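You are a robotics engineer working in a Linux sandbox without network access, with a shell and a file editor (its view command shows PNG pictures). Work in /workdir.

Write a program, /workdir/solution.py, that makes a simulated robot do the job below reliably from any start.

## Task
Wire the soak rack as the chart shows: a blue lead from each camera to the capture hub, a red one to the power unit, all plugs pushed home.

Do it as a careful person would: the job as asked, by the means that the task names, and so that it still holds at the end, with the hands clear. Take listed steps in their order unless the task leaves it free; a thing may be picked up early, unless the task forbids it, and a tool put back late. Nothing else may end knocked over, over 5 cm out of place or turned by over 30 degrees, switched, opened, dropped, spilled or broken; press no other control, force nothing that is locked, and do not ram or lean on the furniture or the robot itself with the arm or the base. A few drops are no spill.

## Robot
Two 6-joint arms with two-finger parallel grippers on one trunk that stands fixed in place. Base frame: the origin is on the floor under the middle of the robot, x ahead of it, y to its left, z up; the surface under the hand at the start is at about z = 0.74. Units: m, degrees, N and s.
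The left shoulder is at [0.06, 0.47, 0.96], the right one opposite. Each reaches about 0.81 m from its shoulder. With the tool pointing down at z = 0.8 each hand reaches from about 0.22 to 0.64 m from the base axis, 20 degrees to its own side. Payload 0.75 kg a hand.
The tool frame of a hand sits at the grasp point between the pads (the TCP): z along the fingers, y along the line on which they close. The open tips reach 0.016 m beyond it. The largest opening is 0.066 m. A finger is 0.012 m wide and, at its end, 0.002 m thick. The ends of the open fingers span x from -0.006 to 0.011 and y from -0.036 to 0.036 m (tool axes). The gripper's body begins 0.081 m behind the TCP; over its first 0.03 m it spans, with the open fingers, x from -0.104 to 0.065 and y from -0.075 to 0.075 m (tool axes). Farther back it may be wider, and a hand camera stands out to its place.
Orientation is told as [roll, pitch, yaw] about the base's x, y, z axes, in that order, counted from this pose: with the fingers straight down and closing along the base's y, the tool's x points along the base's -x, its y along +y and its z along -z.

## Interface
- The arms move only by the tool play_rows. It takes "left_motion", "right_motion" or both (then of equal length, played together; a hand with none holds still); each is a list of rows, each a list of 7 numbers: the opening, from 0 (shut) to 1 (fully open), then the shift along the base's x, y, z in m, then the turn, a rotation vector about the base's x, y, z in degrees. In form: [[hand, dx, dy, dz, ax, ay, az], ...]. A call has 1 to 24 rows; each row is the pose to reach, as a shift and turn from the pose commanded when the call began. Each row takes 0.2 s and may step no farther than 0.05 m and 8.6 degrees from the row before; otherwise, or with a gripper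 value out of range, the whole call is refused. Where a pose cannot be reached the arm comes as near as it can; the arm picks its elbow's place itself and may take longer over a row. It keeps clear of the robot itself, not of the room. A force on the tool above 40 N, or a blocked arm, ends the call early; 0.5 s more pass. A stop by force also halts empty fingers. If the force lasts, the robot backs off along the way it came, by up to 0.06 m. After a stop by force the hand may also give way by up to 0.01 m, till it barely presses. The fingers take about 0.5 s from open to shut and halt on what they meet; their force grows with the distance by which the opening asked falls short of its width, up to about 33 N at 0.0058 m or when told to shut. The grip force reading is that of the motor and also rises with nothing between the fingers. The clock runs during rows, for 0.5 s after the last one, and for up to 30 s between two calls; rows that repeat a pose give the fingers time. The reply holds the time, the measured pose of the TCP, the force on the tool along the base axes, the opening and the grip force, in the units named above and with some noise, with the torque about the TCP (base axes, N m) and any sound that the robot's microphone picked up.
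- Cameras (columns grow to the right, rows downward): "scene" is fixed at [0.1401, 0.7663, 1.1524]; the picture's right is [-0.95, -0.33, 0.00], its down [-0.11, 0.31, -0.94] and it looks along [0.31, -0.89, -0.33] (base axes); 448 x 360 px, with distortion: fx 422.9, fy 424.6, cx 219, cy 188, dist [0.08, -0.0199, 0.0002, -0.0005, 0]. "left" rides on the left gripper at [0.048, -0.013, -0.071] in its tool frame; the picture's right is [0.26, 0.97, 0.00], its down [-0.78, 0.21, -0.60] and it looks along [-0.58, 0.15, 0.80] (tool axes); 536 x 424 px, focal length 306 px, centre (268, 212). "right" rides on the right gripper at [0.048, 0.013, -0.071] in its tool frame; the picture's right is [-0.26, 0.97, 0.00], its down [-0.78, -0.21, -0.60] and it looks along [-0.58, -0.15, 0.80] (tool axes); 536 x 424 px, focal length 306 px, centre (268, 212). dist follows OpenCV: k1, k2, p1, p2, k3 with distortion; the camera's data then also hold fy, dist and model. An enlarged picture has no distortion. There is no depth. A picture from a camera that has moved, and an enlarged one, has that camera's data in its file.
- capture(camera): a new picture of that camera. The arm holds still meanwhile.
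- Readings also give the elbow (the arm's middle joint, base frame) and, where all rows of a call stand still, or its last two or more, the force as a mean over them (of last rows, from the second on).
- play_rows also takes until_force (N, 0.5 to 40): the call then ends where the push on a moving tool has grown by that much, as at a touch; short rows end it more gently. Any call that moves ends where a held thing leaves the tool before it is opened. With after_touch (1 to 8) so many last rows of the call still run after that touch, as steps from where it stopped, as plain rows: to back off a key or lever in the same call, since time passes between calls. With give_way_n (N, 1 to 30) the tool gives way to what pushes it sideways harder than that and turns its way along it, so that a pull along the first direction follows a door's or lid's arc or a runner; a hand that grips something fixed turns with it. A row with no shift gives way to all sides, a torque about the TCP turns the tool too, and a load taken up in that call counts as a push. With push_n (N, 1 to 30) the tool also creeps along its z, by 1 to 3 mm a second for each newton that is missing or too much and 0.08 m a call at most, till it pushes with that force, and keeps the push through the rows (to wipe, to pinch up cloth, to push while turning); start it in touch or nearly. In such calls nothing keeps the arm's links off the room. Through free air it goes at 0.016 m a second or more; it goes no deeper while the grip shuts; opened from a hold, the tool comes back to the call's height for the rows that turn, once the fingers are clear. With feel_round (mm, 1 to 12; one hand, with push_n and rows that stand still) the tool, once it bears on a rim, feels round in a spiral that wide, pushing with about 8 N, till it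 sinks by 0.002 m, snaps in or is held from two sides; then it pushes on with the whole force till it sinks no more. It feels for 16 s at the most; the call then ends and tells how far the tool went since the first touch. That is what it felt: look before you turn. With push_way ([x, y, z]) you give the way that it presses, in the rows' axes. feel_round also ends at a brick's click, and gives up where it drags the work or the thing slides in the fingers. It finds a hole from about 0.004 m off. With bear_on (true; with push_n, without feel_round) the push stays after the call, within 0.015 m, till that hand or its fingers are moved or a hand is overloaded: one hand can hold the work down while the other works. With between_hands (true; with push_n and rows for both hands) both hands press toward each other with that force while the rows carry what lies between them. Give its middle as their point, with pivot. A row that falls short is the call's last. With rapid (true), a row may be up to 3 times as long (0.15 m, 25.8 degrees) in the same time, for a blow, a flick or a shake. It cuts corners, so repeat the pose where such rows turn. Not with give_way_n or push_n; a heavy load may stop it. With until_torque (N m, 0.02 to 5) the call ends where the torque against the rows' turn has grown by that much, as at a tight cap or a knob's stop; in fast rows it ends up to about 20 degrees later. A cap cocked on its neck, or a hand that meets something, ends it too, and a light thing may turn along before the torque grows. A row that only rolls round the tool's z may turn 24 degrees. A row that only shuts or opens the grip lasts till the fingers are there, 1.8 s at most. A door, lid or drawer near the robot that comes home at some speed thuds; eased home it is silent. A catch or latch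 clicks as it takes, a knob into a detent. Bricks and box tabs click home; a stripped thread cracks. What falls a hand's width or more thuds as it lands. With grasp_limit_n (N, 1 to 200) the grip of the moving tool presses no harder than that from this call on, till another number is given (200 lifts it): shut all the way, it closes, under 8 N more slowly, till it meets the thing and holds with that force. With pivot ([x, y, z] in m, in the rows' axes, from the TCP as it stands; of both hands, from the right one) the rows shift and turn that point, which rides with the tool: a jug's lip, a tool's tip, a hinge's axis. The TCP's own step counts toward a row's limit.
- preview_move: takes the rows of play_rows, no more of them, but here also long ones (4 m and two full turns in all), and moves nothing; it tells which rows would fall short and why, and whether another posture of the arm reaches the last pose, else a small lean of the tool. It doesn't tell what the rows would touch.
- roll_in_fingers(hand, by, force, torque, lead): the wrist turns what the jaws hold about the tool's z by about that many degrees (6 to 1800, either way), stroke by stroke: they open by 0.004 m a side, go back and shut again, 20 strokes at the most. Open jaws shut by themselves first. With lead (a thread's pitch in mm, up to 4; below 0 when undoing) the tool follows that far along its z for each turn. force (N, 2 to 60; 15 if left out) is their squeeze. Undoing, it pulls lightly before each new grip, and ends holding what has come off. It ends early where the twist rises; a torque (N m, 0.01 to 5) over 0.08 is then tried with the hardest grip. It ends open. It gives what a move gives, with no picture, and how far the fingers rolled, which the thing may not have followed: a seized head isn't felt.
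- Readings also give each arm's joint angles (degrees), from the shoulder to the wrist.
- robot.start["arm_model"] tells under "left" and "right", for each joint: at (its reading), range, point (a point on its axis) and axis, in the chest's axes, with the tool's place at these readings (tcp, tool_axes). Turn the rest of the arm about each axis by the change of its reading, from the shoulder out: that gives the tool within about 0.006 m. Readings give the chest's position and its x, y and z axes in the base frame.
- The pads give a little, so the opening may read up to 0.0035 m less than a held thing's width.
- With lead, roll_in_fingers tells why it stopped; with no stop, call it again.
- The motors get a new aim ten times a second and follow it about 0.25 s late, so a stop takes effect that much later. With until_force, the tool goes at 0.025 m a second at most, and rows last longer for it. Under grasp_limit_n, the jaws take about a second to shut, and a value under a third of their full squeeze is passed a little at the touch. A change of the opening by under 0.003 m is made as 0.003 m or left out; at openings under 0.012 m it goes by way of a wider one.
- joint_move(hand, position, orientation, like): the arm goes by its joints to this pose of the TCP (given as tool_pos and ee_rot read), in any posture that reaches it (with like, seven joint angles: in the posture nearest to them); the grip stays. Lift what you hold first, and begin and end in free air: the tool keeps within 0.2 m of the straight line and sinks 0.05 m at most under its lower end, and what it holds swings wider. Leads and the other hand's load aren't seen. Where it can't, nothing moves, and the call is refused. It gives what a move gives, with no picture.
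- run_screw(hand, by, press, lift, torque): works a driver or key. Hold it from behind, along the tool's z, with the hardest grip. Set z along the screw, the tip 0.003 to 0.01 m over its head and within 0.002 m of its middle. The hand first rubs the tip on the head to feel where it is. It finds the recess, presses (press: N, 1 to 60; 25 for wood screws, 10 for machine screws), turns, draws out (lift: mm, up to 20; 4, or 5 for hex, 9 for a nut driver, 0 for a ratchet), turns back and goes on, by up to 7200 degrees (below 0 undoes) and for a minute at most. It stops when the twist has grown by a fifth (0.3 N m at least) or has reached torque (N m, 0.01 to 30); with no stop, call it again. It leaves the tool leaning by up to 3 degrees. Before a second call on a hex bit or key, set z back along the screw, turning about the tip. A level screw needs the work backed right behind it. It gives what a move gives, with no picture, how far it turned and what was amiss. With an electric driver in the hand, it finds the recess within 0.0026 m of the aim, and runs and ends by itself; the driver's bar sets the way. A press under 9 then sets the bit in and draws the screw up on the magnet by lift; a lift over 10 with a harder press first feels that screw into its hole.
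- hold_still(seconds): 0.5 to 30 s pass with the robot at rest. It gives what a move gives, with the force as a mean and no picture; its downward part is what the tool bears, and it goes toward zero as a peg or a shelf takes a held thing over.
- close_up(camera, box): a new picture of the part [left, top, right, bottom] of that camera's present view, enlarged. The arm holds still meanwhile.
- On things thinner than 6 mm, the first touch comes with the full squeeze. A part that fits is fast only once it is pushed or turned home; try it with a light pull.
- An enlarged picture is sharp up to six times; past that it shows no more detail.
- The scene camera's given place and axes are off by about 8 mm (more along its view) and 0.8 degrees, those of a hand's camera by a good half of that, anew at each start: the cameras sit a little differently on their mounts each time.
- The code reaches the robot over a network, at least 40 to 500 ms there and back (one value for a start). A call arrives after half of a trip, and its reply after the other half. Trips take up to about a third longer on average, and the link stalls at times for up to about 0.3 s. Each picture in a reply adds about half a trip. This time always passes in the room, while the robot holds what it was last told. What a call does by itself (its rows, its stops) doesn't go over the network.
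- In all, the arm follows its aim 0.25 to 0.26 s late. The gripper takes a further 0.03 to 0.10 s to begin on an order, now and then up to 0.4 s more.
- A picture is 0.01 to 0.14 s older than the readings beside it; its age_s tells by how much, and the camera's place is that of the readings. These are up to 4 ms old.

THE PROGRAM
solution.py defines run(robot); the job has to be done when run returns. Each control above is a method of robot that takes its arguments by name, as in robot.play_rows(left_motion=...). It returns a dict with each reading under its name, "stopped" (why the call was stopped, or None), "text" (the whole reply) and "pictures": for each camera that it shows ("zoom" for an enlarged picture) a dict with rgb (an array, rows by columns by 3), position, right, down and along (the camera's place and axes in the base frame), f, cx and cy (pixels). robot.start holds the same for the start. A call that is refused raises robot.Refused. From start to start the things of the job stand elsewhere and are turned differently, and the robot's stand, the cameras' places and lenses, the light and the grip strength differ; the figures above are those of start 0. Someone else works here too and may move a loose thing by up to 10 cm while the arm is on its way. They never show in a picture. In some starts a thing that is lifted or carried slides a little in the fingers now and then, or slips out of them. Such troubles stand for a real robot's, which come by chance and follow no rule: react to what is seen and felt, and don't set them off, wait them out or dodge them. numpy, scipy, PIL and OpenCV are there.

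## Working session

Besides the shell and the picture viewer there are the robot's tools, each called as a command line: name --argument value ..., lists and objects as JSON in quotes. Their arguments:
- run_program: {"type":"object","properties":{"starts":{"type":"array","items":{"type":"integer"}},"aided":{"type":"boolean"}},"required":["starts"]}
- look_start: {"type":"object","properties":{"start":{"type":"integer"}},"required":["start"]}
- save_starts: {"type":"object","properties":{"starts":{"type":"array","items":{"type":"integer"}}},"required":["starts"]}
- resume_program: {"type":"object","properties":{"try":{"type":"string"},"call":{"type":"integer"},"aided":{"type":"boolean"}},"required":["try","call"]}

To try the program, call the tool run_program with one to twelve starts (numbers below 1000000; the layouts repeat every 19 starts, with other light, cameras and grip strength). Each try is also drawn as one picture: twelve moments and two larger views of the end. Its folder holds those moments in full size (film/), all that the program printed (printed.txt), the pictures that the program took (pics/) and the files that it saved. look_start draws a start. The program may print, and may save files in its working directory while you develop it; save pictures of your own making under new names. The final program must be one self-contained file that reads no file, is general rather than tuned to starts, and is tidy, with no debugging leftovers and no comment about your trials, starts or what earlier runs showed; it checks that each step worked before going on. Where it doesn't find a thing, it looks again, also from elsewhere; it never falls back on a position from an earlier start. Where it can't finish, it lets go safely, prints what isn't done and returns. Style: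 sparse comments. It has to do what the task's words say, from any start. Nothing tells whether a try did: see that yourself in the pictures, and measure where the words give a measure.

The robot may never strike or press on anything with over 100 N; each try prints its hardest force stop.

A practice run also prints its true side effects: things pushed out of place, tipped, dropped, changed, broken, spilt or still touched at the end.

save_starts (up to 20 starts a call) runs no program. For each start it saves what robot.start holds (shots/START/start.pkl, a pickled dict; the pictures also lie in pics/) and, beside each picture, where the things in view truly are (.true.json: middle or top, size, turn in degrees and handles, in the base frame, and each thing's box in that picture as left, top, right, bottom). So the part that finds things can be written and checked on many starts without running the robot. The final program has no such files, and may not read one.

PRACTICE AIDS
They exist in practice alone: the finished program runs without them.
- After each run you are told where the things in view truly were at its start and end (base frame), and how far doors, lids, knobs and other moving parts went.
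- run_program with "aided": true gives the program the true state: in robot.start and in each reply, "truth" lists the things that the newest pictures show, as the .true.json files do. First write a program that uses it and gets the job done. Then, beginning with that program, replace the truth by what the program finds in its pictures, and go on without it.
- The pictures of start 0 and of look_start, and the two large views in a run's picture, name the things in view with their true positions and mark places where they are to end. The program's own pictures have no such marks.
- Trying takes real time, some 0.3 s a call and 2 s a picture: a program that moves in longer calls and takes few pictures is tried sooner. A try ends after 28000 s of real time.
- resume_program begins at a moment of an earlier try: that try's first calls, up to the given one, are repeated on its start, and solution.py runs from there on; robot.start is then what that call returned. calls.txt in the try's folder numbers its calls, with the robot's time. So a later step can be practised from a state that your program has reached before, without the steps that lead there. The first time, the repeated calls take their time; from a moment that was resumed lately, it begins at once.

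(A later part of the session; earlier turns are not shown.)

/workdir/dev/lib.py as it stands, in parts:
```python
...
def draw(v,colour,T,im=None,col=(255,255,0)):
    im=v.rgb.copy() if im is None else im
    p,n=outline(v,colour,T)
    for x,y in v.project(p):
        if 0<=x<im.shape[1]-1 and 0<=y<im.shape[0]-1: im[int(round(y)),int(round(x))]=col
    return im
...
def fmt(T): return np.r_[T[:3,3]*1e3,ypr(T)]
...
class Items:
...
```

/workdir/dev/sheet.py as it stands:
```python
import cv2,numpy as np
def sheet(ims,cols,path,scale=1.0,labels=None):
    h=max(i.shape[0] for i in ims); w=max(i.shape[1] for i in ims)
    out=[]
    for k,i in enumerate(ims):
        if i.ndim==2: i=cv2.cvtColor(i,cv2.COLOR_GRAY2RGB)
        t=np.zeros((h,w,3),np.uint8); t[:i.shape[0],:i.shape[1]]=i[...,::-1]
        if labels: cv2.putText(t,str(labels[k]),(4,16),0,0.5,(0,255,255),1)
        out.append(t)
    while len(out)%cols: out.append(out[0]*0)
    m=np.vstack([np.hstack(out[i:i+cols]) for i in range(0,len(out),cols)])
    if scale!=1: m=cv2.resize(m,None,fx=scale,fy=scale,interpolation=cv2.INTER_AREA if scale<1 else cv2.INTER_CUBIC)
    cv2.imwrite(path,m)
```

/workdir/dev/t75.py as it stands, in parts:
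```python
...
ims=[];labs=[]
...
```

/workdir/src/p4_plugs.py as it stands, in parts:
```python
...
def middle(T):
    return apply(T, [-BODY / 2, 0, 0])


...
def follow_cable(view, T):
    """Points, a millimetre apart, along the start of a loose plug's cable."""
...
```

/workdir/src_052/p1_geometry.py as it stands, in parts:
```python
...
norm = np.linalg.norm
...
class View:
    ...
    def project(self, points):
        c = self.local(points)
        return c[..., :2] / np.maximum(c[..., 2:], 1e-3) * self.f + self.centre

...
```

```bash
cd /workdir; sed -n 238,300p runs/057_start128115/log.txt | grep -v "step" | cut -c1-200; echo ...; sed -n 535,700p runs/057_start128115/log.txt | grep -v "step" | cut -c1-200; echo; echo ======; sed -n 430,452p runs/057_start585204/log.txt | cut -c1-260
```

```text
    push 10 [9.73 1.66 0.11] [-0.52  0.17  0.25] [-17.9, -5.7, 1.6] True
    push 10 [10.25  1.79 -0.  ] [-0.61  0.08  0.21] [-19.7, -3.4, 4.1] True
    slack [10.13  1.22  0.16]
  home [ 0.5  0.1  0.3  0.1 -0.3 -0.6] 0.99
== blue plug for hub port 2 [-169.1  174.9    4.8   -0.1    0.4    0.3] t 908.1 pic 110
  crossing blue plug for camera B (np.int64(82), np.int64(67)) 2.29
== uncover blue plug for camera B [-170.9  226.9    4.4    2.2    0.8   16.4] [-170.   151.2    5.     0.    -0.     0. ] t 915.5 pic 112
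  close [-171.4  226.7    4.7    1.3    0.2   15.7] 0.99 True
  room 11.4 17.0 0
  hold left -20 0 0 False
  grip -14 30 11.4
  hover [-0.2 -0.2  0.6 -1.1  1.   0.1] 1.0
  at [ 0.67 -0.8  -0.21 -0.3  -0.22  0.26] 0.0
  closed 0.0149
  close [-169.8  179.5    4.     0.6    0.9    0. ] 1.0 True
  room 5.0 9.8 0
  plan ('left', np.float64(-21.11154561806097))
  grip -15 23 5.0
  hover [-0.7 -0.2  1.5 -0.3  0.5  0.2] 1.0
  at [ 0.62 -1.15 -0.16 -0.27 -0.05  0.19] 0.0
  closed 0.0149
  held [ 1.1  0.5 -0.9 -0.  -1.1  0. ] 0.94 labels 3 play [ 0.01  0.    0.01  0.01 -0.   -0.  ] tip in plug [-16.84  -0.46  -1.8 ]
  lined [24.54 -0.69  0.61  0.04  1.06  0.24] 14
    push 3 [ 4.05 -0.38 -0.8 ] [ 0.18 -0.02 -0.32] [-15.0, 5.7, 4.6] False
    push 6.5 [ 5.87 -0.2  -0.85] [ 0.09  0.07 -0.26] [-19.5, 7.2, 5.4] False
    push 10 [ 6.85 -0.09 -0.67] [ 0.29 -0.05 -0.18] [-25.3, 7.8, 3.9] False
       ['heard: snap']
    push 14 [10.95  0.46 -0.51] [0.58 0.43 0.06] [-20.0, 2.8, 0.4] True
    push 10 [11.02  0.37 -0.74] [ 0.58  0.34 -0.15] [-26.2, 7.8, 4.1] True
    slack [10.79 -0.41 -0.39]
  home [ 0.6  0.1 -0.2 -0.4  0.7 -0.2] 0.97
== blue plug for camera C [-168.1  128.7    3.8   -6.7   -0.2    4.2] t 996.0 pic 121
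  close [-168.2  129.4    3.8    0.5    1.5    6.9] 0.99 True
  room 5.1 14.7 0
  plan None
  relay left -20 0 0 False [-172.3   65.9    5.     0.    -0.    25. ]
  grip -17 23 5.1
  hover [-0.6 -0.3  1.6 -0.2  0.1  0.1] 1.0
  at [ 0.55 -1.26 -0.46 -0.32 -0.31 -0.11] 0.0
  closed 0.0149
== blue plug for camera C [-172.3   65.9    5.     0.    -0.    25. ] t 1049.6 pic 126
  close [-173.6   62.6    7.2   21.6   -0.2   32.7] 1.0 True
  room 21.5 45.7 0
  plan ('right', np.float64(-34.18873998986433))
  grip -14 30 21.5
  hover [-0.4  0.3  0.4 -0.2  0.8 -0.4] 1.0
  at [-0.67  0.09 -0.06 -0.01  0.27 -0.19] 11.419887192595553
  closed 0.0149
  held [ 0.5 -0.2 -0.7  0.   0.9  1. ] 1.0 labels 7 play [-0.02 -0.01  0.01 -0.02  0.01 -0.01] tip in plug [-14.01   0.44  -0.59]
  lined [25.53 -0.11 -0.52  0.16 -1.14 -1.18] 12
    push 3 [ 3.77  1.77 -0.26] [-0.22 -0.06  0.03] [-18.5, -17.2, 7.1] False
...
    push 3 [ 3.08  1.38 -0.15] [ 0.41 -0.11  0.  ] [-15.3, -5.7, 7.6] False
    push 6.5 [5.63 1.67 0.13] [-0.24 -0.02  0.15] [-16.9, -4.8, 6.6] False
       ['heard: snap']
    push 10 [8.43 1.82 0.3 ] [-0.43  0.19 -0.01] [-18.6, -4.0, 0.8] True
    push 10 [9.97 1.79 0.2 ] [-0.43  0.12 -0.22] [-25.6, -6.6, 2.0] True
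    slack [9.84 1.27 0.26]
  home [ 0.4  0.   0.3  0.1 -0.4 -0.2] 1.0
  home [ 0.4 -0.1 -0.2 -0.1 -0.1 -0.5] 1.0
  home [ 0.5 -0.1 -0.1 -0.  -0.1 -0.6] 1.0
  home [ 0.5 -0.1 -0.2  0.1 -0.1 -0.3] 1.0
  home [ 0.5 -0.  -0.1  0.  -0.1 -0.7] 0.99
  home [ 0.8 -0.  -0.1  0.1 -0.1 -0.3] 0.98
  home [ 0.3  0.1 -0.1  1.4  0.1 -0. ] 1.0
  home [ 0.7  0.1  0.2  0.1 -0.2 -0.3] 1.0
  home [ -2.5   1.3  -0.1  -0.2   0.3 -16.4] 0.99
  home [ 1.3  0.4  0.2  0.  -0.1 -0.2] 1.0
  home [ 0.4  0.2 -0.1 -0.8  0.3 -0.1] 0.99
  home [ 0.8 -0.1  0.1  0.  -0.1  0.3] 1.0
  home [ 0.4  0.  -0.2  0.7  0.1 -0.1] 0.98
  home [ 0.2 -0.  -0.2 -0.8  0.   0.5] 0.98
  home [ 0.2  0.1 -0.2 -0.4  0.  -0.1] 0.98
  home [-1.3 -0.7  0.1  0.2  0.1  9.4] 0.98
  home [ 0.2 -0.  -0.3  0.3  0.  -0. ] 0.97
== blue plug for hub port 2 [ -1.3 256.3  32.4   0.2   0.1   9.4] t 1745.2 pic 219
  close [ -1.3 256.3  32.1   0.4   2.2   9.4] 0.98 False
  plan ('left', np.float64(-19.798103791434034))
  grip -17 30 4.7
  hover [-0.4 -0.1  0.7  0.2  0.3  0.1] 0.97
  at [-0.2  -0.41  0.61 -0.1  -0.19  0.06] 0.0
  closed 0.0149
    push 3 [11.34 -0.22 -0.21] [-0.02 -0.45 -0.6 ] [-3.5, -2.0, 7.2] False
    push 6.5 [11.66  0.04 -0.29] [ 0.16 -0.35 -0.62] [-17.6, 3.4, 12.2] False
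    push 10 [11.59 -0.05 -0.27] [ 0.27 -0.46 -0.58] [-17.3, 2.0, 8.3] False
    push 14 [11.77  0.24 -0.38] [ 0.36 -0.46 -0.64] [-26.4, 4.1, 9.4] False
    push 17 [12.    0.4  -0.45] [ 0.45 -0.36 -0.6 ] [-29.5, 4.7, 9.7] False
    push 20 [12.18  0.79 -0.67] [ 0.64 -0.36 -0.71] [-30.0, 3.2, 9.8] False
    push 23 [12.9   1.04 -0.93] [ 1.01 -0.16 -0.65] [-31.7, 2.1, 9.3] False
    slack [11.81 -0.63 -0.76]
  home [-0.2 -0.6  0.2  0.1 -0.5  0.1] 1.0
== blue plug for camera C [ -2.5 -16.7  32.2  -0.2   0.3 -16.4] t 1779.4 pic 223
  close [ -2.4 -16.9  32.1   0.3   0.4 -16.3] 0.97 False
  plan None
  relay left -20 0 0 True [-171.  -15.    5.    0.   -0.    0.]
  grip -37 16 11.2
  hover [-0.1  0.2  0.4  0.2  0.4  0.1] 0.96
  at [-0.76  0.03  0.36 -0.05 -0.03  0.27] 0
  closed 0.0033
       ['heard: pop']
  home [ 0.2  0.  -0.3  0.1 -0.  -0.1] 0.98
  home [-0.9 -0.7 -0.2  0.1 -0.   8.5] 0.98
  home [ 0.2  0.1 -0.2 -0.3  0.  -0. ] 0.98
  home [ 0.1 -0.  -0.2 -0.7  0.   0.7] 0.99
  home [ 0.4 -0.  -0.2  0.5  0.1 -0.1] 0.98
  home [ 0.6 -0.1  0.1  0.1 -0.1  0.3] 0.99
  home [ 0.3  0.3 -0.  -1.   0.1 -0.2] 0.99
  home [ 0.2  0.   0.2  0.  -0.3  0. ] 0.99
  home [ 0.7  0.   0.2  0.1 -0.2 -0.2] 1.0
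  home [ 0.3 -0.  -0.1  1.   0.2 -0.1] 0.99
  home [ 0.8  0.  -0.1  0.1 -0.1 -0.3] 1.0
  home [ 0.5  0.  -0.1  0.1 -0.1 -0.8] 1.0
  home [ 0.5 -0.  -0.2  0.1 -0.1 -0.3] 1.0
  home [ 0.5  0.2 -0.1 -0.  -0.1 -2.9] 1.0
  home [ 0.5 -0.1 -0.2 -0.2 -0.1 -0.5] 1.0
== blue plug for hub port 2 [ -0.9 256.3  32.1   0.1  -0.    8.5] t 1873.5 pic 242
  close [ -0.8 256.4  31.6   0.4  -0.2   8.5] 0.97 False
  plan ('left', np.float64(-22.191734192084247))
  grip -17 30 5.0
  hover [-0.3 -0.1  0.9 -0.2 -0.2  0. ] 0.97
  at [ 0.53 -0.27  0.39  0.01 -0.27 -0.01] 0.0
  closed 0.015
       ['heard: pop']
  held [ 0.5  0.5  0.8  0.3 -5.3 -0. ] 0.99 labels 3 play [ 0.02  0.01 -0.    0.01 -0.02 -0.01] tip in plug [-18.35  -0.53  -2.8 ]
  lined [26.86  0.51  1.41 -0.47  5.44  0.14] 14
  held [ 0.  -0.  -0.   0.  -0.1 -0. ] 0.97 labels 3 play [ 0.02  0.   -0.    0.01 -0.01 -0.01] tip in plug [-18.4   -0.53  -2.75]
  lined [26.9   0.58 -0.37  0.01  0.09  0.08] 14
    push 3 [ 3.86 -0.98 -0.15] [ 0.02 -0.1  -0.03] [-15.9, 6.3, 5.2] False
    push 6.5 [ 6.51 -0.62 -0.16] [ 0.1   0.11 -0.4 ] [-21.8, 7.4, 9.6] False
       ['heard: snap']
    push 10 [11.06 -0.27  0.06] [ 0.39  0.5  -0.4 ] [-27.5, 7.6, 6.4] True
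    slack [10.71 -0.99  0.09]
  home [ 0.4 -0.2 -0.2 -0.8  0.3  0.1] 1.0
  home [ 0.1  0.  -0.3  0.1 -0.  -0.1] 0.96
  home [ 0.2 -0.2 -0.2 -0.1 -0.   0.1] 0.98
  home [ 0.2  0.1 -0.2 -0.1  0.  -0.1] 0.98
  home [ 0.1 -0.  -0.2 -0.7 -0.   0.8] 0.98
  home [ 0.4 -0.  -0.2  0.5  0.1 -0.1] 1.0
  home [ 0.7 -0.1  0.1  0.  -0.1  0.3] 0.99
  home [ 0.4  0.1 -0.1 -0.7  0.2 -0.2] 0.99
  home [ 0.3  0.1  0.2 -0.  -0.3  0. ] 1.0
  home [ 0.7  0.   0.2  0.1 -0.2 -0.2] 1.0
  home [ 0.3 -0.1 -0.1  1.3  0.2 -0.1] 1.0
  home [ 0.7 -0.  -0.   0.1 -0.1 -0.2] 0.98
  home [ 0.5  0.  -0.1  0.1 -0.1 -0.8] 1.0
  home [ 0.6 -0.  -0.2  0.1 -0.1 -0.2] 1.0
  home [ 0.5 -0.1 -0.2 -0.1 -0.1 -0.5] 1.0
== blue plug for camera C [-171.  -15.    5.    0.   -0.    0.] t 1962.3 pic 262
  moved blue plug for camera C [-171.  -15.    5.    0.   -0.    0.] [-169.9  -42.1    5.9   -5.8   -0.5  -54.1] 0.99
  close [-170.6  -41.8    8.5   40.2    1.1  -54.4] 0.98 True
  room 13.3 7.1 0
  plan ('right', np.float64(-28.903915256890475))
  grip -14 30 13.3
  hover [ 0.1  0.1  0.2 -0.2  1.  -0.7] 0.97
  at [ 1.4  -0.25 -0.65  0.48 -0.05 -0.27] 29.950457412925346
  closed 0.015
      STOP stopped in row 7 (right hand): the held thing left the tool; the commanded pose is now the measured one [-187.4  -33.4   46.   147.3   25.   110.2] [-1.6, -4.9, 0.2]
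  FAILED Failed('the right arm stopped in row 7 (right hand): the held thing left the tool; the commanded pose is now the measured one') 
      anchor right [-0.11  2.15  0.04  0.12  0.28  0.17] None
== blue plug for camera C [-168.6  -44.8    5.     0.    -0.   -54.7] t 1995.2 pic 265
  close [-155.2  -39.1    8.4   43.5    1.7  -37.1] 0.98 True
  room 11.3 6.1 1
  plan False
  relay left -20 0 28 True [-186.   30.    5.    0.   -0.    0.]
  grip -37 16 6.1
  hover [-0.2  0.7  0.3 -1.3  1.1 -0.9] 0.99
  at [-0.04 -0.41 -1.84 -0.17  0.05 -0.01] 0
  closed 0.0042
== blue plug for camera C [-186.   30.    5.    0.   -0.    0.] t 2044.8 pic 269
  moved blue plug for camera C [-186.   30.    5.    0.   -0.    0.] [-194.8    2.2    6.1   -6.3   -0.5  -63. ] 0.99
  close [-195.1    2.5    8.5   40.5   -0.6  -63.3] 0.97 True
  room 7.7 2.1 0
  plan ('right', np.float64(-30.63352368972756))
  grip -14 30 7.7
  hover [ 0.2  0.1  0.2  0.3  0.3 -0.3] 0.97
  at [-0.02  0.1  -0.8   0.39  0.08 -0.17] 30.0
  closed 0.0149
  held [-0.7 -0.1 -0.1  1.7  2.3 -0.2] 0.94 labels 3 play [ 0.   -0.    0.   -0.03  0.02 -0.03] tip in plug [-13.22   0.17   1.87]
  lined [27.16  2.53  0.3  -1.36 -2.21  0.15] 10
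    push 3 [3.32 1.84 0.37] [ 0.11 -0.28 -0.05] [-18.5, -17.5, 5.4] False
    push 6.5 [4.67 2.04 0.27] [-0.2  -0.61  0.41] [-21.4, -16.5, 6.2] False
    push 10 [ 6.4   2.34 -0.08] [-0.21 -0.59  0.21] [-27.1, -16.9, 6.6] False
       ['heard: snap']
    push 14 [10.42  2.12 -0.1 ] [-0.48 -0.38  0.15] [-29.0, -12.6, 5.2] True
    slack [10.28  1.13  0.43]
  home [ 0.7 -0.1 -0.1  1.   0.4  0. ] 1.0
== red plug for power unit port 3 [   0.5 -256.8   32.2   -0.    -0.1   -2.9] t 2105.9 pic 274
  close [   0.  -256.7   32.2    3.2   -3.1   -5.4] 0.98 False
  plan ('right', np.float64(-25.120854970909328))
  grip -17 26 5.5
  hover [-0.5  0.2  0.7  0.2  2.  -0.1] 1.0
  at [-0.02 -0.03  0.26  0.13 -0.03  0.04] 0.0
  closed 0.0103
    push 3 [12.98  0.68  0.54] [ 0.28 -0.01  0.24] [-5.6, -0.2, 2.6] False
    push 6.5 [14.34  1.06  0.79] [-0.14 -0.26 -0.25] [-18.5, -4.1, 1.4] False
    slack [14.74  0.71  1.08]
  home [ 0.8  0.1  0.2  0.  -0.3  0.1] 1.0
  home [ 0.5 -0.1 -0.2  0.1 -0.1 -0.6] 1.0
  home [ 0.6 -0.1 -0.1  0.  -0.1 -0. ] 0.99
  home [ 0.5 -0.1 -0.1  0.  -0.1 -0.3] 0.99
  home [ 0.5 -0.  -0.1  0.  -0.1 -0.8] 1.0
  home [ 0.8 -0.  -0.1  0.1 -0.1 -0.2] 0.99
  home [ 0.3  0.1 -0.1  1.2  0.1 -0.2] 1.0
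  home [ 0.7  0.1  0.2 -0.  -0.2 -0.1] 1.0

======
    push 10 [11.48 -0.51 -0.59] [-0.15 -0.44 -0.23] [-33.5, 19.7, 4.7] True
    slack [11.   -0.57  0.22]
  home [ 0.4  0.1 -0.  -0.3  0.1 -0.2] 1.0
== blue plug for hub port 1 [-161.9  254.8    4.8   -0.2   -0.    -9.6] t 1398.9 pic 167
  crossing blue plug for camera A (np.int64(44), np.int64(74)) 2.86
== uncover blue plug for camera A [-169.   308.1    4.4    1.4    0.8    1.4] [-150.   229.4    5.     0.    -0.     0. ] t 1403.5 pic 169
  close [-170.6  307.6    4.5    0.1    5.2    1.8] 0.99 True
  room 19.6 28.3 0
  hold left -10 0 0 False
  grip -14 30 19.6
  hover [-0.3 -0.2  0.5 -0.3  1.3  0.1] 1.0
  at [0.47 0.3  0.28 0.07 0.06 0.34] 0.0
  closed 0.0149
      STOP stopped in row 4 (left hand): the force on the tool passed its limit at 40 N (the readings are from after the stop); the commanded pose is now the measured one [-162.3  228.2   27.3 -179.5   17.1 -180. ] [-3.5, 1.6, 5.9]
  FAILED Failed('the left arm stopped in row 4 (left hand): the force on the tool passed its limit at 40 N (the readings are from after the stop); the commanded pose is now the measured one') 
      anchor left [-0.14  1.29  0.2  -0.14 -0.11  0.28] None
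  close [-161.8  254.6    4.4   -0.2    2.8   -7.4] 0.99 True
  room -2.5 1.0 0
  plan False
  relay left -10 0 0 True [-156.  300.    5.    0.   -0.    0.]
  grip -37 11 1.0
  hover [-1.  -0.2  1.3  0.2  1.4  0.1] 0.89
  at [ 0.38 -1.12 -1.42 -0.1  -0.13 -0.48] 0
```

```bash
cd /workdir/dev; cat t74.py; cat dbg.py; grep -nE "^== |moved|crossing|relay" ../runs/057_start128115/log.txt | cut -c1-170 | sed -n 16,60p
```

```text
from lib import *
ims=[];labs=[]
for run in sys.argv[1:]:
    it=Items(run)
    for j in it.where('wide2'):
        i=max(k for k in it.where('behind') if k<j); kw=it[i][2]; T=kw['plugs'][kw['me']][1]
        for k in (i-1,j):
            v=it[k][1]; o=np.array([-0.12,T[1,3]+0.11,0.004])
            ims.append(np.clip(v.flatten(v.rgb,o,[0,-1/1400,0],[-1/1400,0,0],(308,300))*1.2,0,255).astype(np.uint8)); labs.append(f'{run[-3:]}:{k}')
sheet(ims,6,'/workdir/v/b.png',1,labs)


import pickle, time, traceback
np.set_printoptions(precision=2,suppress=True,linewidth=220)
def ypr(T):
    R=T[:3,:3]; return np.degrees([np.arctan2(R[2,1],R[2,2]),-np.arcsin(R[2,0]),np.arctan2(R[1,0],R[0,0])])
def fmt(T): return np.r_[T[:3,3]*1e3,ypr(T)].round(1)
def mm(e): return np.asarray(e)*[1e3,1e3,1e3,57.3,57.3,57.3]
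def pack(v): return dict(rgb=cv2.imencode('.png',v.rgb)[1].tobytes(),f=v.f,cx=v.centre[0]+.5,cy=v.centre[1]+.5,T=v.T,hidden=v.fingers,tool=v.tool,labels=getattr(v,'labels',-1))
OUT=[]
def keep(tag,v,**kw): OUT.append((tag,pack(v),kw)); return v
def dump(): pickle.dump(OUT,open('out.pkl','wb'))
LOGF=[]
def log(*a):
    if not LOGF: LOGF.append(open('log.txt','w'))
    print(*a,file=LOGF[0],flush=True)
125:== tidy red plug [ -38.3 -362.9    5.3   -0.4    0.3   25.4] [-170. -383.    6.    0.   -0.    0.] t 586.0 pic 65
149:== blue plug for camera D [-167.2   24.5    4.8    0.8    0.2   -9.2] t 655.3 pic 82
171:== blue plug for hub port 4 [-168.9   75.     4.2    3.7   -0.2   -1.5] t 717.4 pic 89
195:== red plug for camera A [-168.5  -20.7    5.3   -0.6    0.3   -8.9] t 779.0 pic 96
219:== red plug for power unit port 1 [-164.1  -69.4    5.3   -0.2    0.2  -16.3] t 847.7 pic 103
242:== blue plug for hub port 2 [-169.1  174.9    4.8   -0.1    0.4    0.3] t 908.1 pic 110
243:  crossing blue plug for camera B (np.int64(82), np.int64(67)) 2.29
244:== uncover blue plug for camera B [-170.9  226.9    4.4    2.2    0.8   16.4] [-170.   151.2    5.     0.    -0.     0. ] t 915.5 pic 112
275:== blue plug for camera C [-168.1  128.7    3.8   -6.7   -0.2    4.2] t 996.0 pic 121
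279:  relay left -20 0 0 False [-172.3   65.9    5.     0.    -0.    25. ]
284:== blue plug for camera C [-172.3   65.9    5.     0.    -0.    25. ] t 1049.6 pic 126
307:== red plug for power unit port 3 [-166.7 -160.     5.7   -0.1    0.8  -17.7] t 1111.1 pic 133
331:== red plug for camera B [-168.1 -113.3    5.2    0.2    0.2  -12.7] t 1162.8 pic 140
355:== blue plug for hub port 1 [-166.   273.1    4.5   -0.2    1.2   31. ] t 1220.3 pic 145
378:== blue plug for camera B [-168.4  153.     4.4    2.     0.2   -9.9] t 1274.2 pic 152
381:  moved blue plug for camera B [-168.4  153.     4.4    2.     0.2   -9.9] [-112.6  128.     4.7    0.2    0.6   -5.6] 0.8
405:== red plug for power unit port 4 [-170.  -263.7    5.6    0.1    0.1   -0.7] t 1379.6 pic 171
428:== red plug for camera C [-169.4 -222.1    5.3   -0.6    0.2  -12.2] t 1434.7 pic 178
450:== blue plug for camera A [-166.8  325.6    4.8    1.     0.1  -46.6] t 1484.1 pic 183
472:== blue plug for hub port 3 [-160.1  371.7    4.2    3.2   -0.3  -29.8] t 1536.3 pic 188
473:  moved blue plug for hub port 3 [-160.1  371.7    4.2    3.2   -0.3  -29.8] [-150.9  390.8    4.4   -1.1    0.2   69.6] 1.0
497:== red plug for camera D [-170.8 -323.4    5.8    0.4   -0.6   44.2] t 1594.1 pic 193
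520:== red plug for power unit port 2 [-161.2 -372.3    5.3    0.1   -0.1   31.9] t 1649.1 pic 198
521:  moved red plug for power unit port 2 [-161.2 -372.3    5.3    0.1   -0.1   31.9] [-152.4 -392.6    5.4   -0.    -0.1  -71.9] 1.0
560:== blue plug for hub port 2 [ -1.3 256.3  32.4   0.2   0.1   9.4] t 1745.2 pic 219
576:== blue plug for camera C [ -2.5 -16.7  32.2  -0.2   0.3 -16.4] t 1779.4 pic 223
579:  relay left -20 0 0 True [-171.  -15.    5.    0.   -0.    0.]
600:== blue plug for hub port 2 [ -0.9 256.3  32.1   0.1  -0.    8.5] t 1873.5 pic 242
638:== blue plug for camera C [-171.  -15.    5.    0.   -0.    0.] t 1962.3 pic 262
639:  moved blue plug for camera C [-171.  -15.    5.    0.   -0.    0.] [-169.9  -42.1    5.9   -5.8   -0.5  -54.1] 0.99
650:== blue plug for camera C [-168.6  -44.8    5.     0.    -0.   -54.7] t 1995.2 pic 265
654:  relay left -20 0 28 True [-186.   30.    5.    0.   -0.    0.]
659:== blue plug for camera C [-186.   30.    5.    0.   -0.    0.] t 2044.8 pic 269
660:  moved blue plug for camera C [-186.   30.    5.    0.   -0.    0.] [-194.8    2.2    6.1   -6.3   -0.5  -63. ] 0.99
683:== red plug for power unit port 3 [   0.5 -256.8   32.2   -0.    -0.1   -2.9] t 2105.9 pic 274
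710:== blue plug for hub port 2 [ -0.9 256.4  32.1   0.4  -0.    7.6] t 2172.5 pic 294
```

```bash
cd /workdir/dev; cat lib.py | head -50; cat > t81.py <<'E'
from lib import *
run=sys.argv[1]; a,b=int(sys.argv[2]),int(sys.argv[3])
it=Items(run); ims=[];labs=[]
for k in range(a,b):
    tag,v,kw=it[k]
    if tag in('over','wide','wide2','survey','after'):
        im=np.ascontiguousarray(v.rgb[::-1,::-1]); ims.append(np.clip(im*1.15,0,255).astype(np.uint8)); labs.append(f'{k} {tag}')
sheet(ims[:20],4,'/workdir/v/b.png',0.9,labs)
E
python3 t81.py 057_start128115 100 160
```

```text
import sys,glob,pickle,time
sys.path.insert(0,'/workdir/dev')
from sheet import sheet
import numpy as np
np.set_printoptions(precision=2,suppress=True,linewidth=200)
for _f in sorted(glob.glob('/workdir/src/p*.py')): exec(compile(open(_f).read(),_f,'exec'))
def draw(v,colour,T,im=None,col=(255,255,0)):
    im=v.rgb.copy() if im is None else im
    p,n=outline(v,colour,T)
    for x,y in v.project(p):
        if 0<=x<im.shape[1]-1 and 0<=y<im.shape[0]-1: im[int(round(y)),int(round(x))]=col
    return im
def ypr(T):
    R=T[:3,:3]; return np.degrees([np.arctan2(R[2,1],R[2,2]),-np.arcsin(R[2,0]),np.arctan2(R[1,0],R[0,0])])
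def fmt(T): return np.r_[T[:3,3]*1e3,ypr(T)]
exec(open('/workdir/dev/dbg.py').read())
def unpack(d):
    v=View(d,d['T']); v.hidden=v.fingers=d['hidden']; v.tool=d.get('tool'); v.labels=d['labels']; return v
def load(run): return [(t,unpack(d),kw) for t,d,kw in pickle.load(open(f'/workdir/runs/{run}/out.pkl','rb'))]
class Items:
    def __init__(s,run):
        s.files=sorted(glob.glob(f'/workdir/runs/{run}/items/*.pkl')); s.all=None
        if s.files: s.tags=[f.rsplit('_',1)[1][:-4] for f in s.files]
        else: s.all=pickle.load(open(f'/workdir/runs/{run}/out.pkl','rb')); s.tags=[o[0].split()[0] for o in s.all]
    def __len__(s): return len(s.tags)
    def __getitem__(s,i):
        t,d,kw=s.all[i] if s.all else pickle.load(open(s.files[i],'rb'))
        if isinstance(d['rgb'],bytes): d=dict(d,rgb=cv2.imdecode(np.frombuffer(d['rgb'],np.uint8),1))
        return t,unpack(d),kw
    def where(s,*tag): return [i for i,t in enumerate(s.tags) if t in tag]
OLDF=np.array([[x, y, z] for z, xs, ys in ((0.0175, (-0.004, 0.011), (-0.001, 0.005)),(-0.062, (-0.028, 0.034), (-0.002, 0.045))) for x in xs for y in ys])
def old_tool(v):
    a,b=v.hidden; op=norm(a[0]-b[0])+0.002
    f=OLDF+[0,op/2,0]; P=np.vstack([f,f*[1,-1,1]]); Q=np.vstack([a,b])
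    U,S,Vt=np.linalg.svd((Q-Q.mean(0)).T@(P-P.mean(0))); R=U@np.diag([1,1,np.linalg.det(U@Vt)])@Vt
    return pose(R,Q.mean(0)-R@P.mean(0)),op
TIGHT=np.array([[x, y, z] for z, xs, ys in ((0.0168, (-0.0035, 0.0095), (0.0, 0.0035)),(-0.055, (-0.017, 0.021), (0.006, 0.033))) for x in xs for y in ys])
def upgrade(v):
    T,op=old_tool(v); v.tool=T; s=np.sign((inverse(T)@v.T)[1,3])
    v.fingers=[apply(T,(TIGHT+[0,op/2,0])*[1,k,1]) for k in (s,-s)]; v.opening=op; v.side=s
    return v
```

View /workdir/v/b.png

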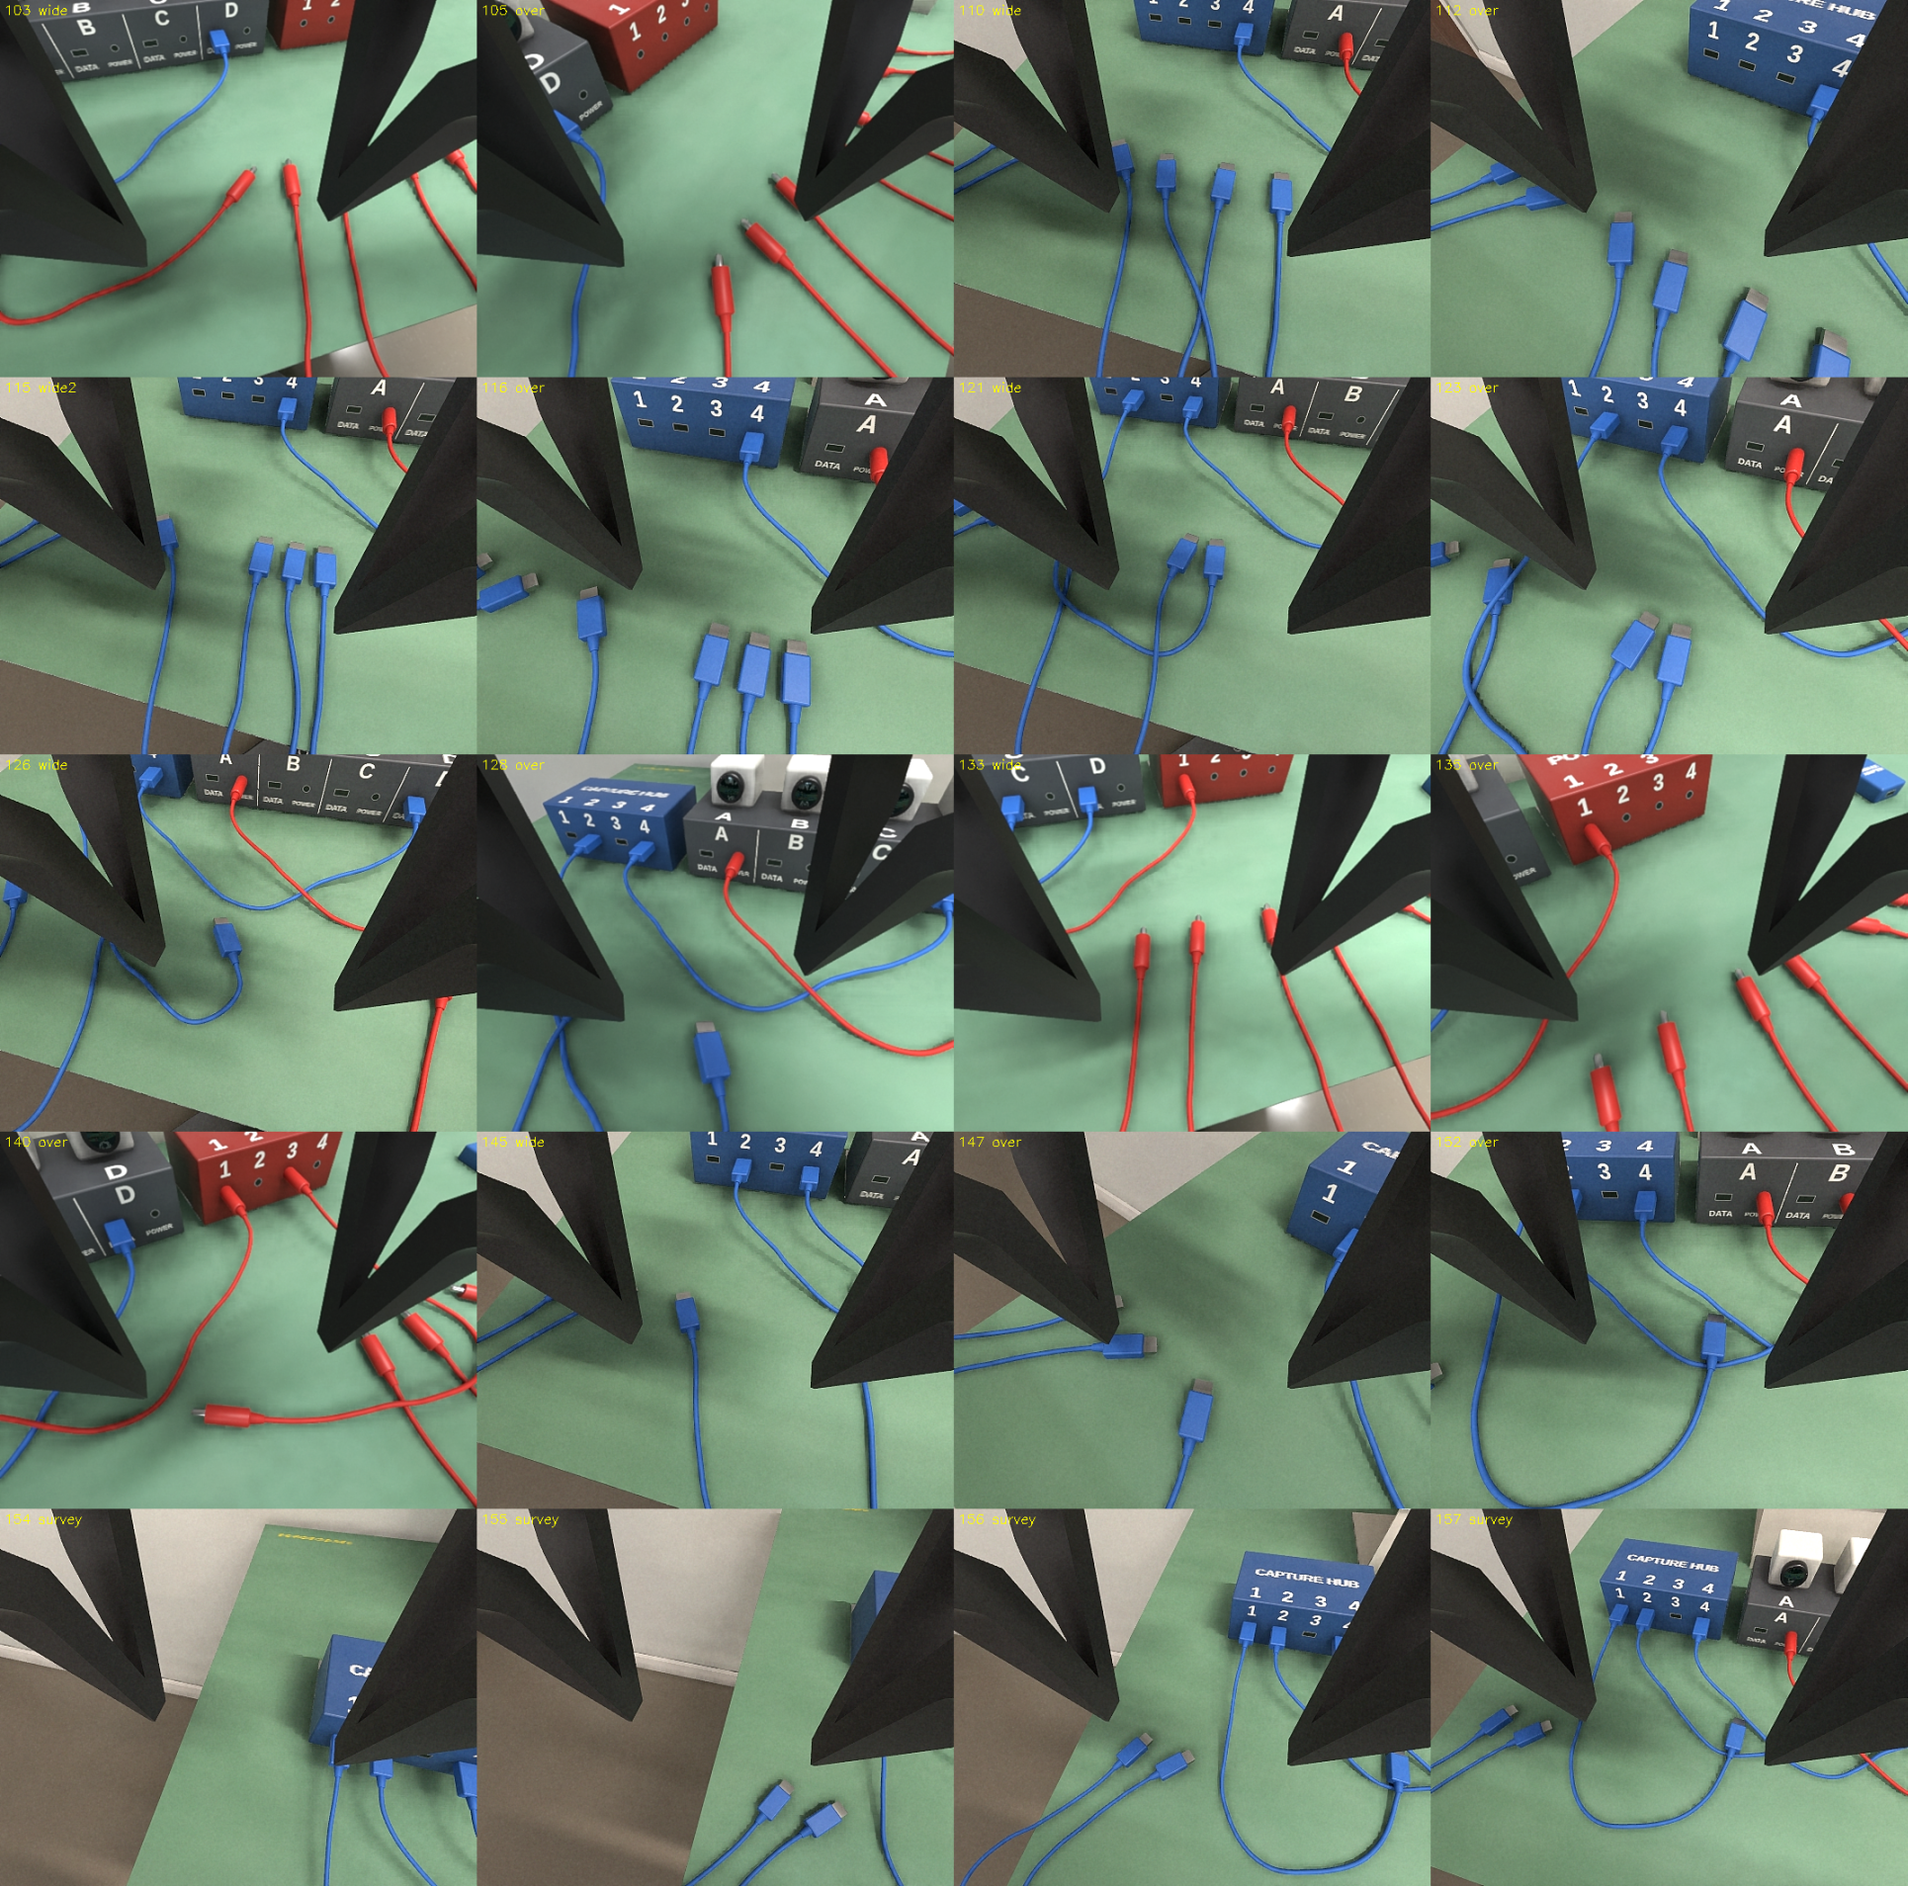

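```bash
cd /workdir/dev; cat t75.py; cat > t82.py <<'E'
from lib import *
it=Items('057_start128115'); ims=[];labs=[]
tag,v,kw=it[122]; print(tag)
im=v.rgb.copy()
me=kw['plugs'][kw['me']][1]
for c,T in kw['plugs']:
    if norm(middle(T)-middle(me))<0.1 and T[2,3]<0.02:
        p=follow_cable(v,T); print(fmt(T),len(p))
        for x,y in v.project(p): cv2.circle(im,(int(x),int(y)),1,(255,255,0),-1)
        im=draw(v,c,T,im)
ims.append(im);labs.append('122')
for k in range(152,172):
    tag,v,kw=it[k]
    if tag not in('survey',): ims.append(v.rgb); labs.append(f'{k} {tag}')
sheet([np.ascontiguousarray(i[::-1,::-1]) for i in ims],4,'/workdir/v/b.png',0.9,labs)
E
python3 t82.py
```

```text
from lib import *
ims=[];labs=[]
for run in sys.argv[1:]:
    it=Items(run)
    for i in it.where('behind'):
        kw=it[i][2]; T=kw['plugs'][kw['me']][1]
        v=it[i-1][1]; o=np.array([-0.12,T[1,3]+0.11,0.004])
        ims.append(np.clip(v.flatten(v.rgb,o,[0,-1/1400,0],[-1/1400,0,0],(308,300))*1.2,0,255).astype(np.uint8)); labs.append(f'{run[-3:]}:{i} {T[1,3]*1e3:.0f}')
sheet(ims,6,'/workdir/v/b.png',1,labs)
behind
[-167.8  129.1    4.4    0.3    0.7    6.7] 68
[-168.1  153.2    4.6    1.     0.2   -9.7] 111
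```

View /workdir/v/b.png

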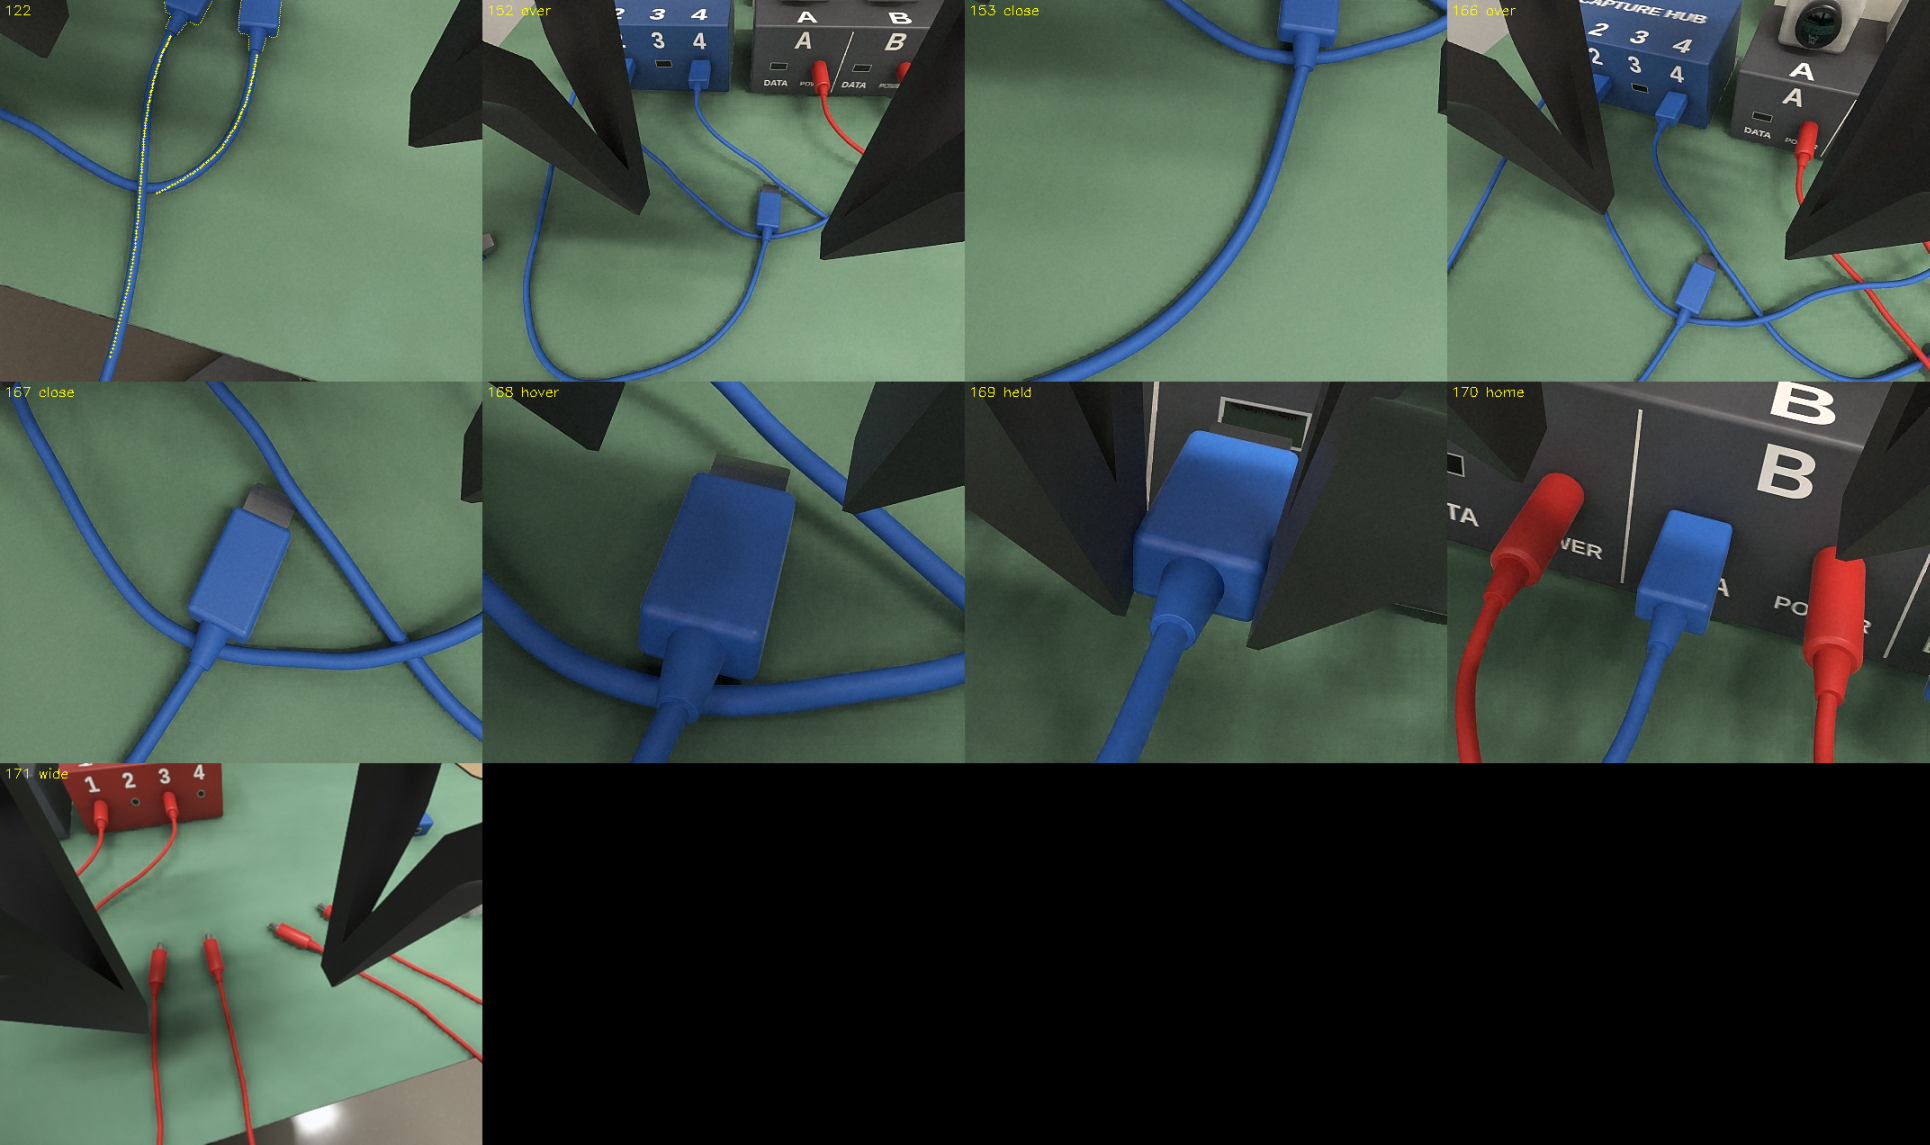

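```bash
cd /workdir/dev; cat > t83.py <<'E'
from lib import *
it=Items(sys.argv[1]); ims=[];labs=[]
for k in map(int,sys.argv[2:]):
    tag,v,kw=it[k]; ims.append(v.rgb); labs.append(f'{k} {tag}')
sheet([np.ascontiguousarray(i[::-1,::-1]) for i in ims],4,'/workdir/v/b.png',0.9,labs)
E
python3 t83.py 057_start128115 131 132 143 144 158 159 160 161 162 182 208 209 210 211 212 223
```

```text
(no output)
```

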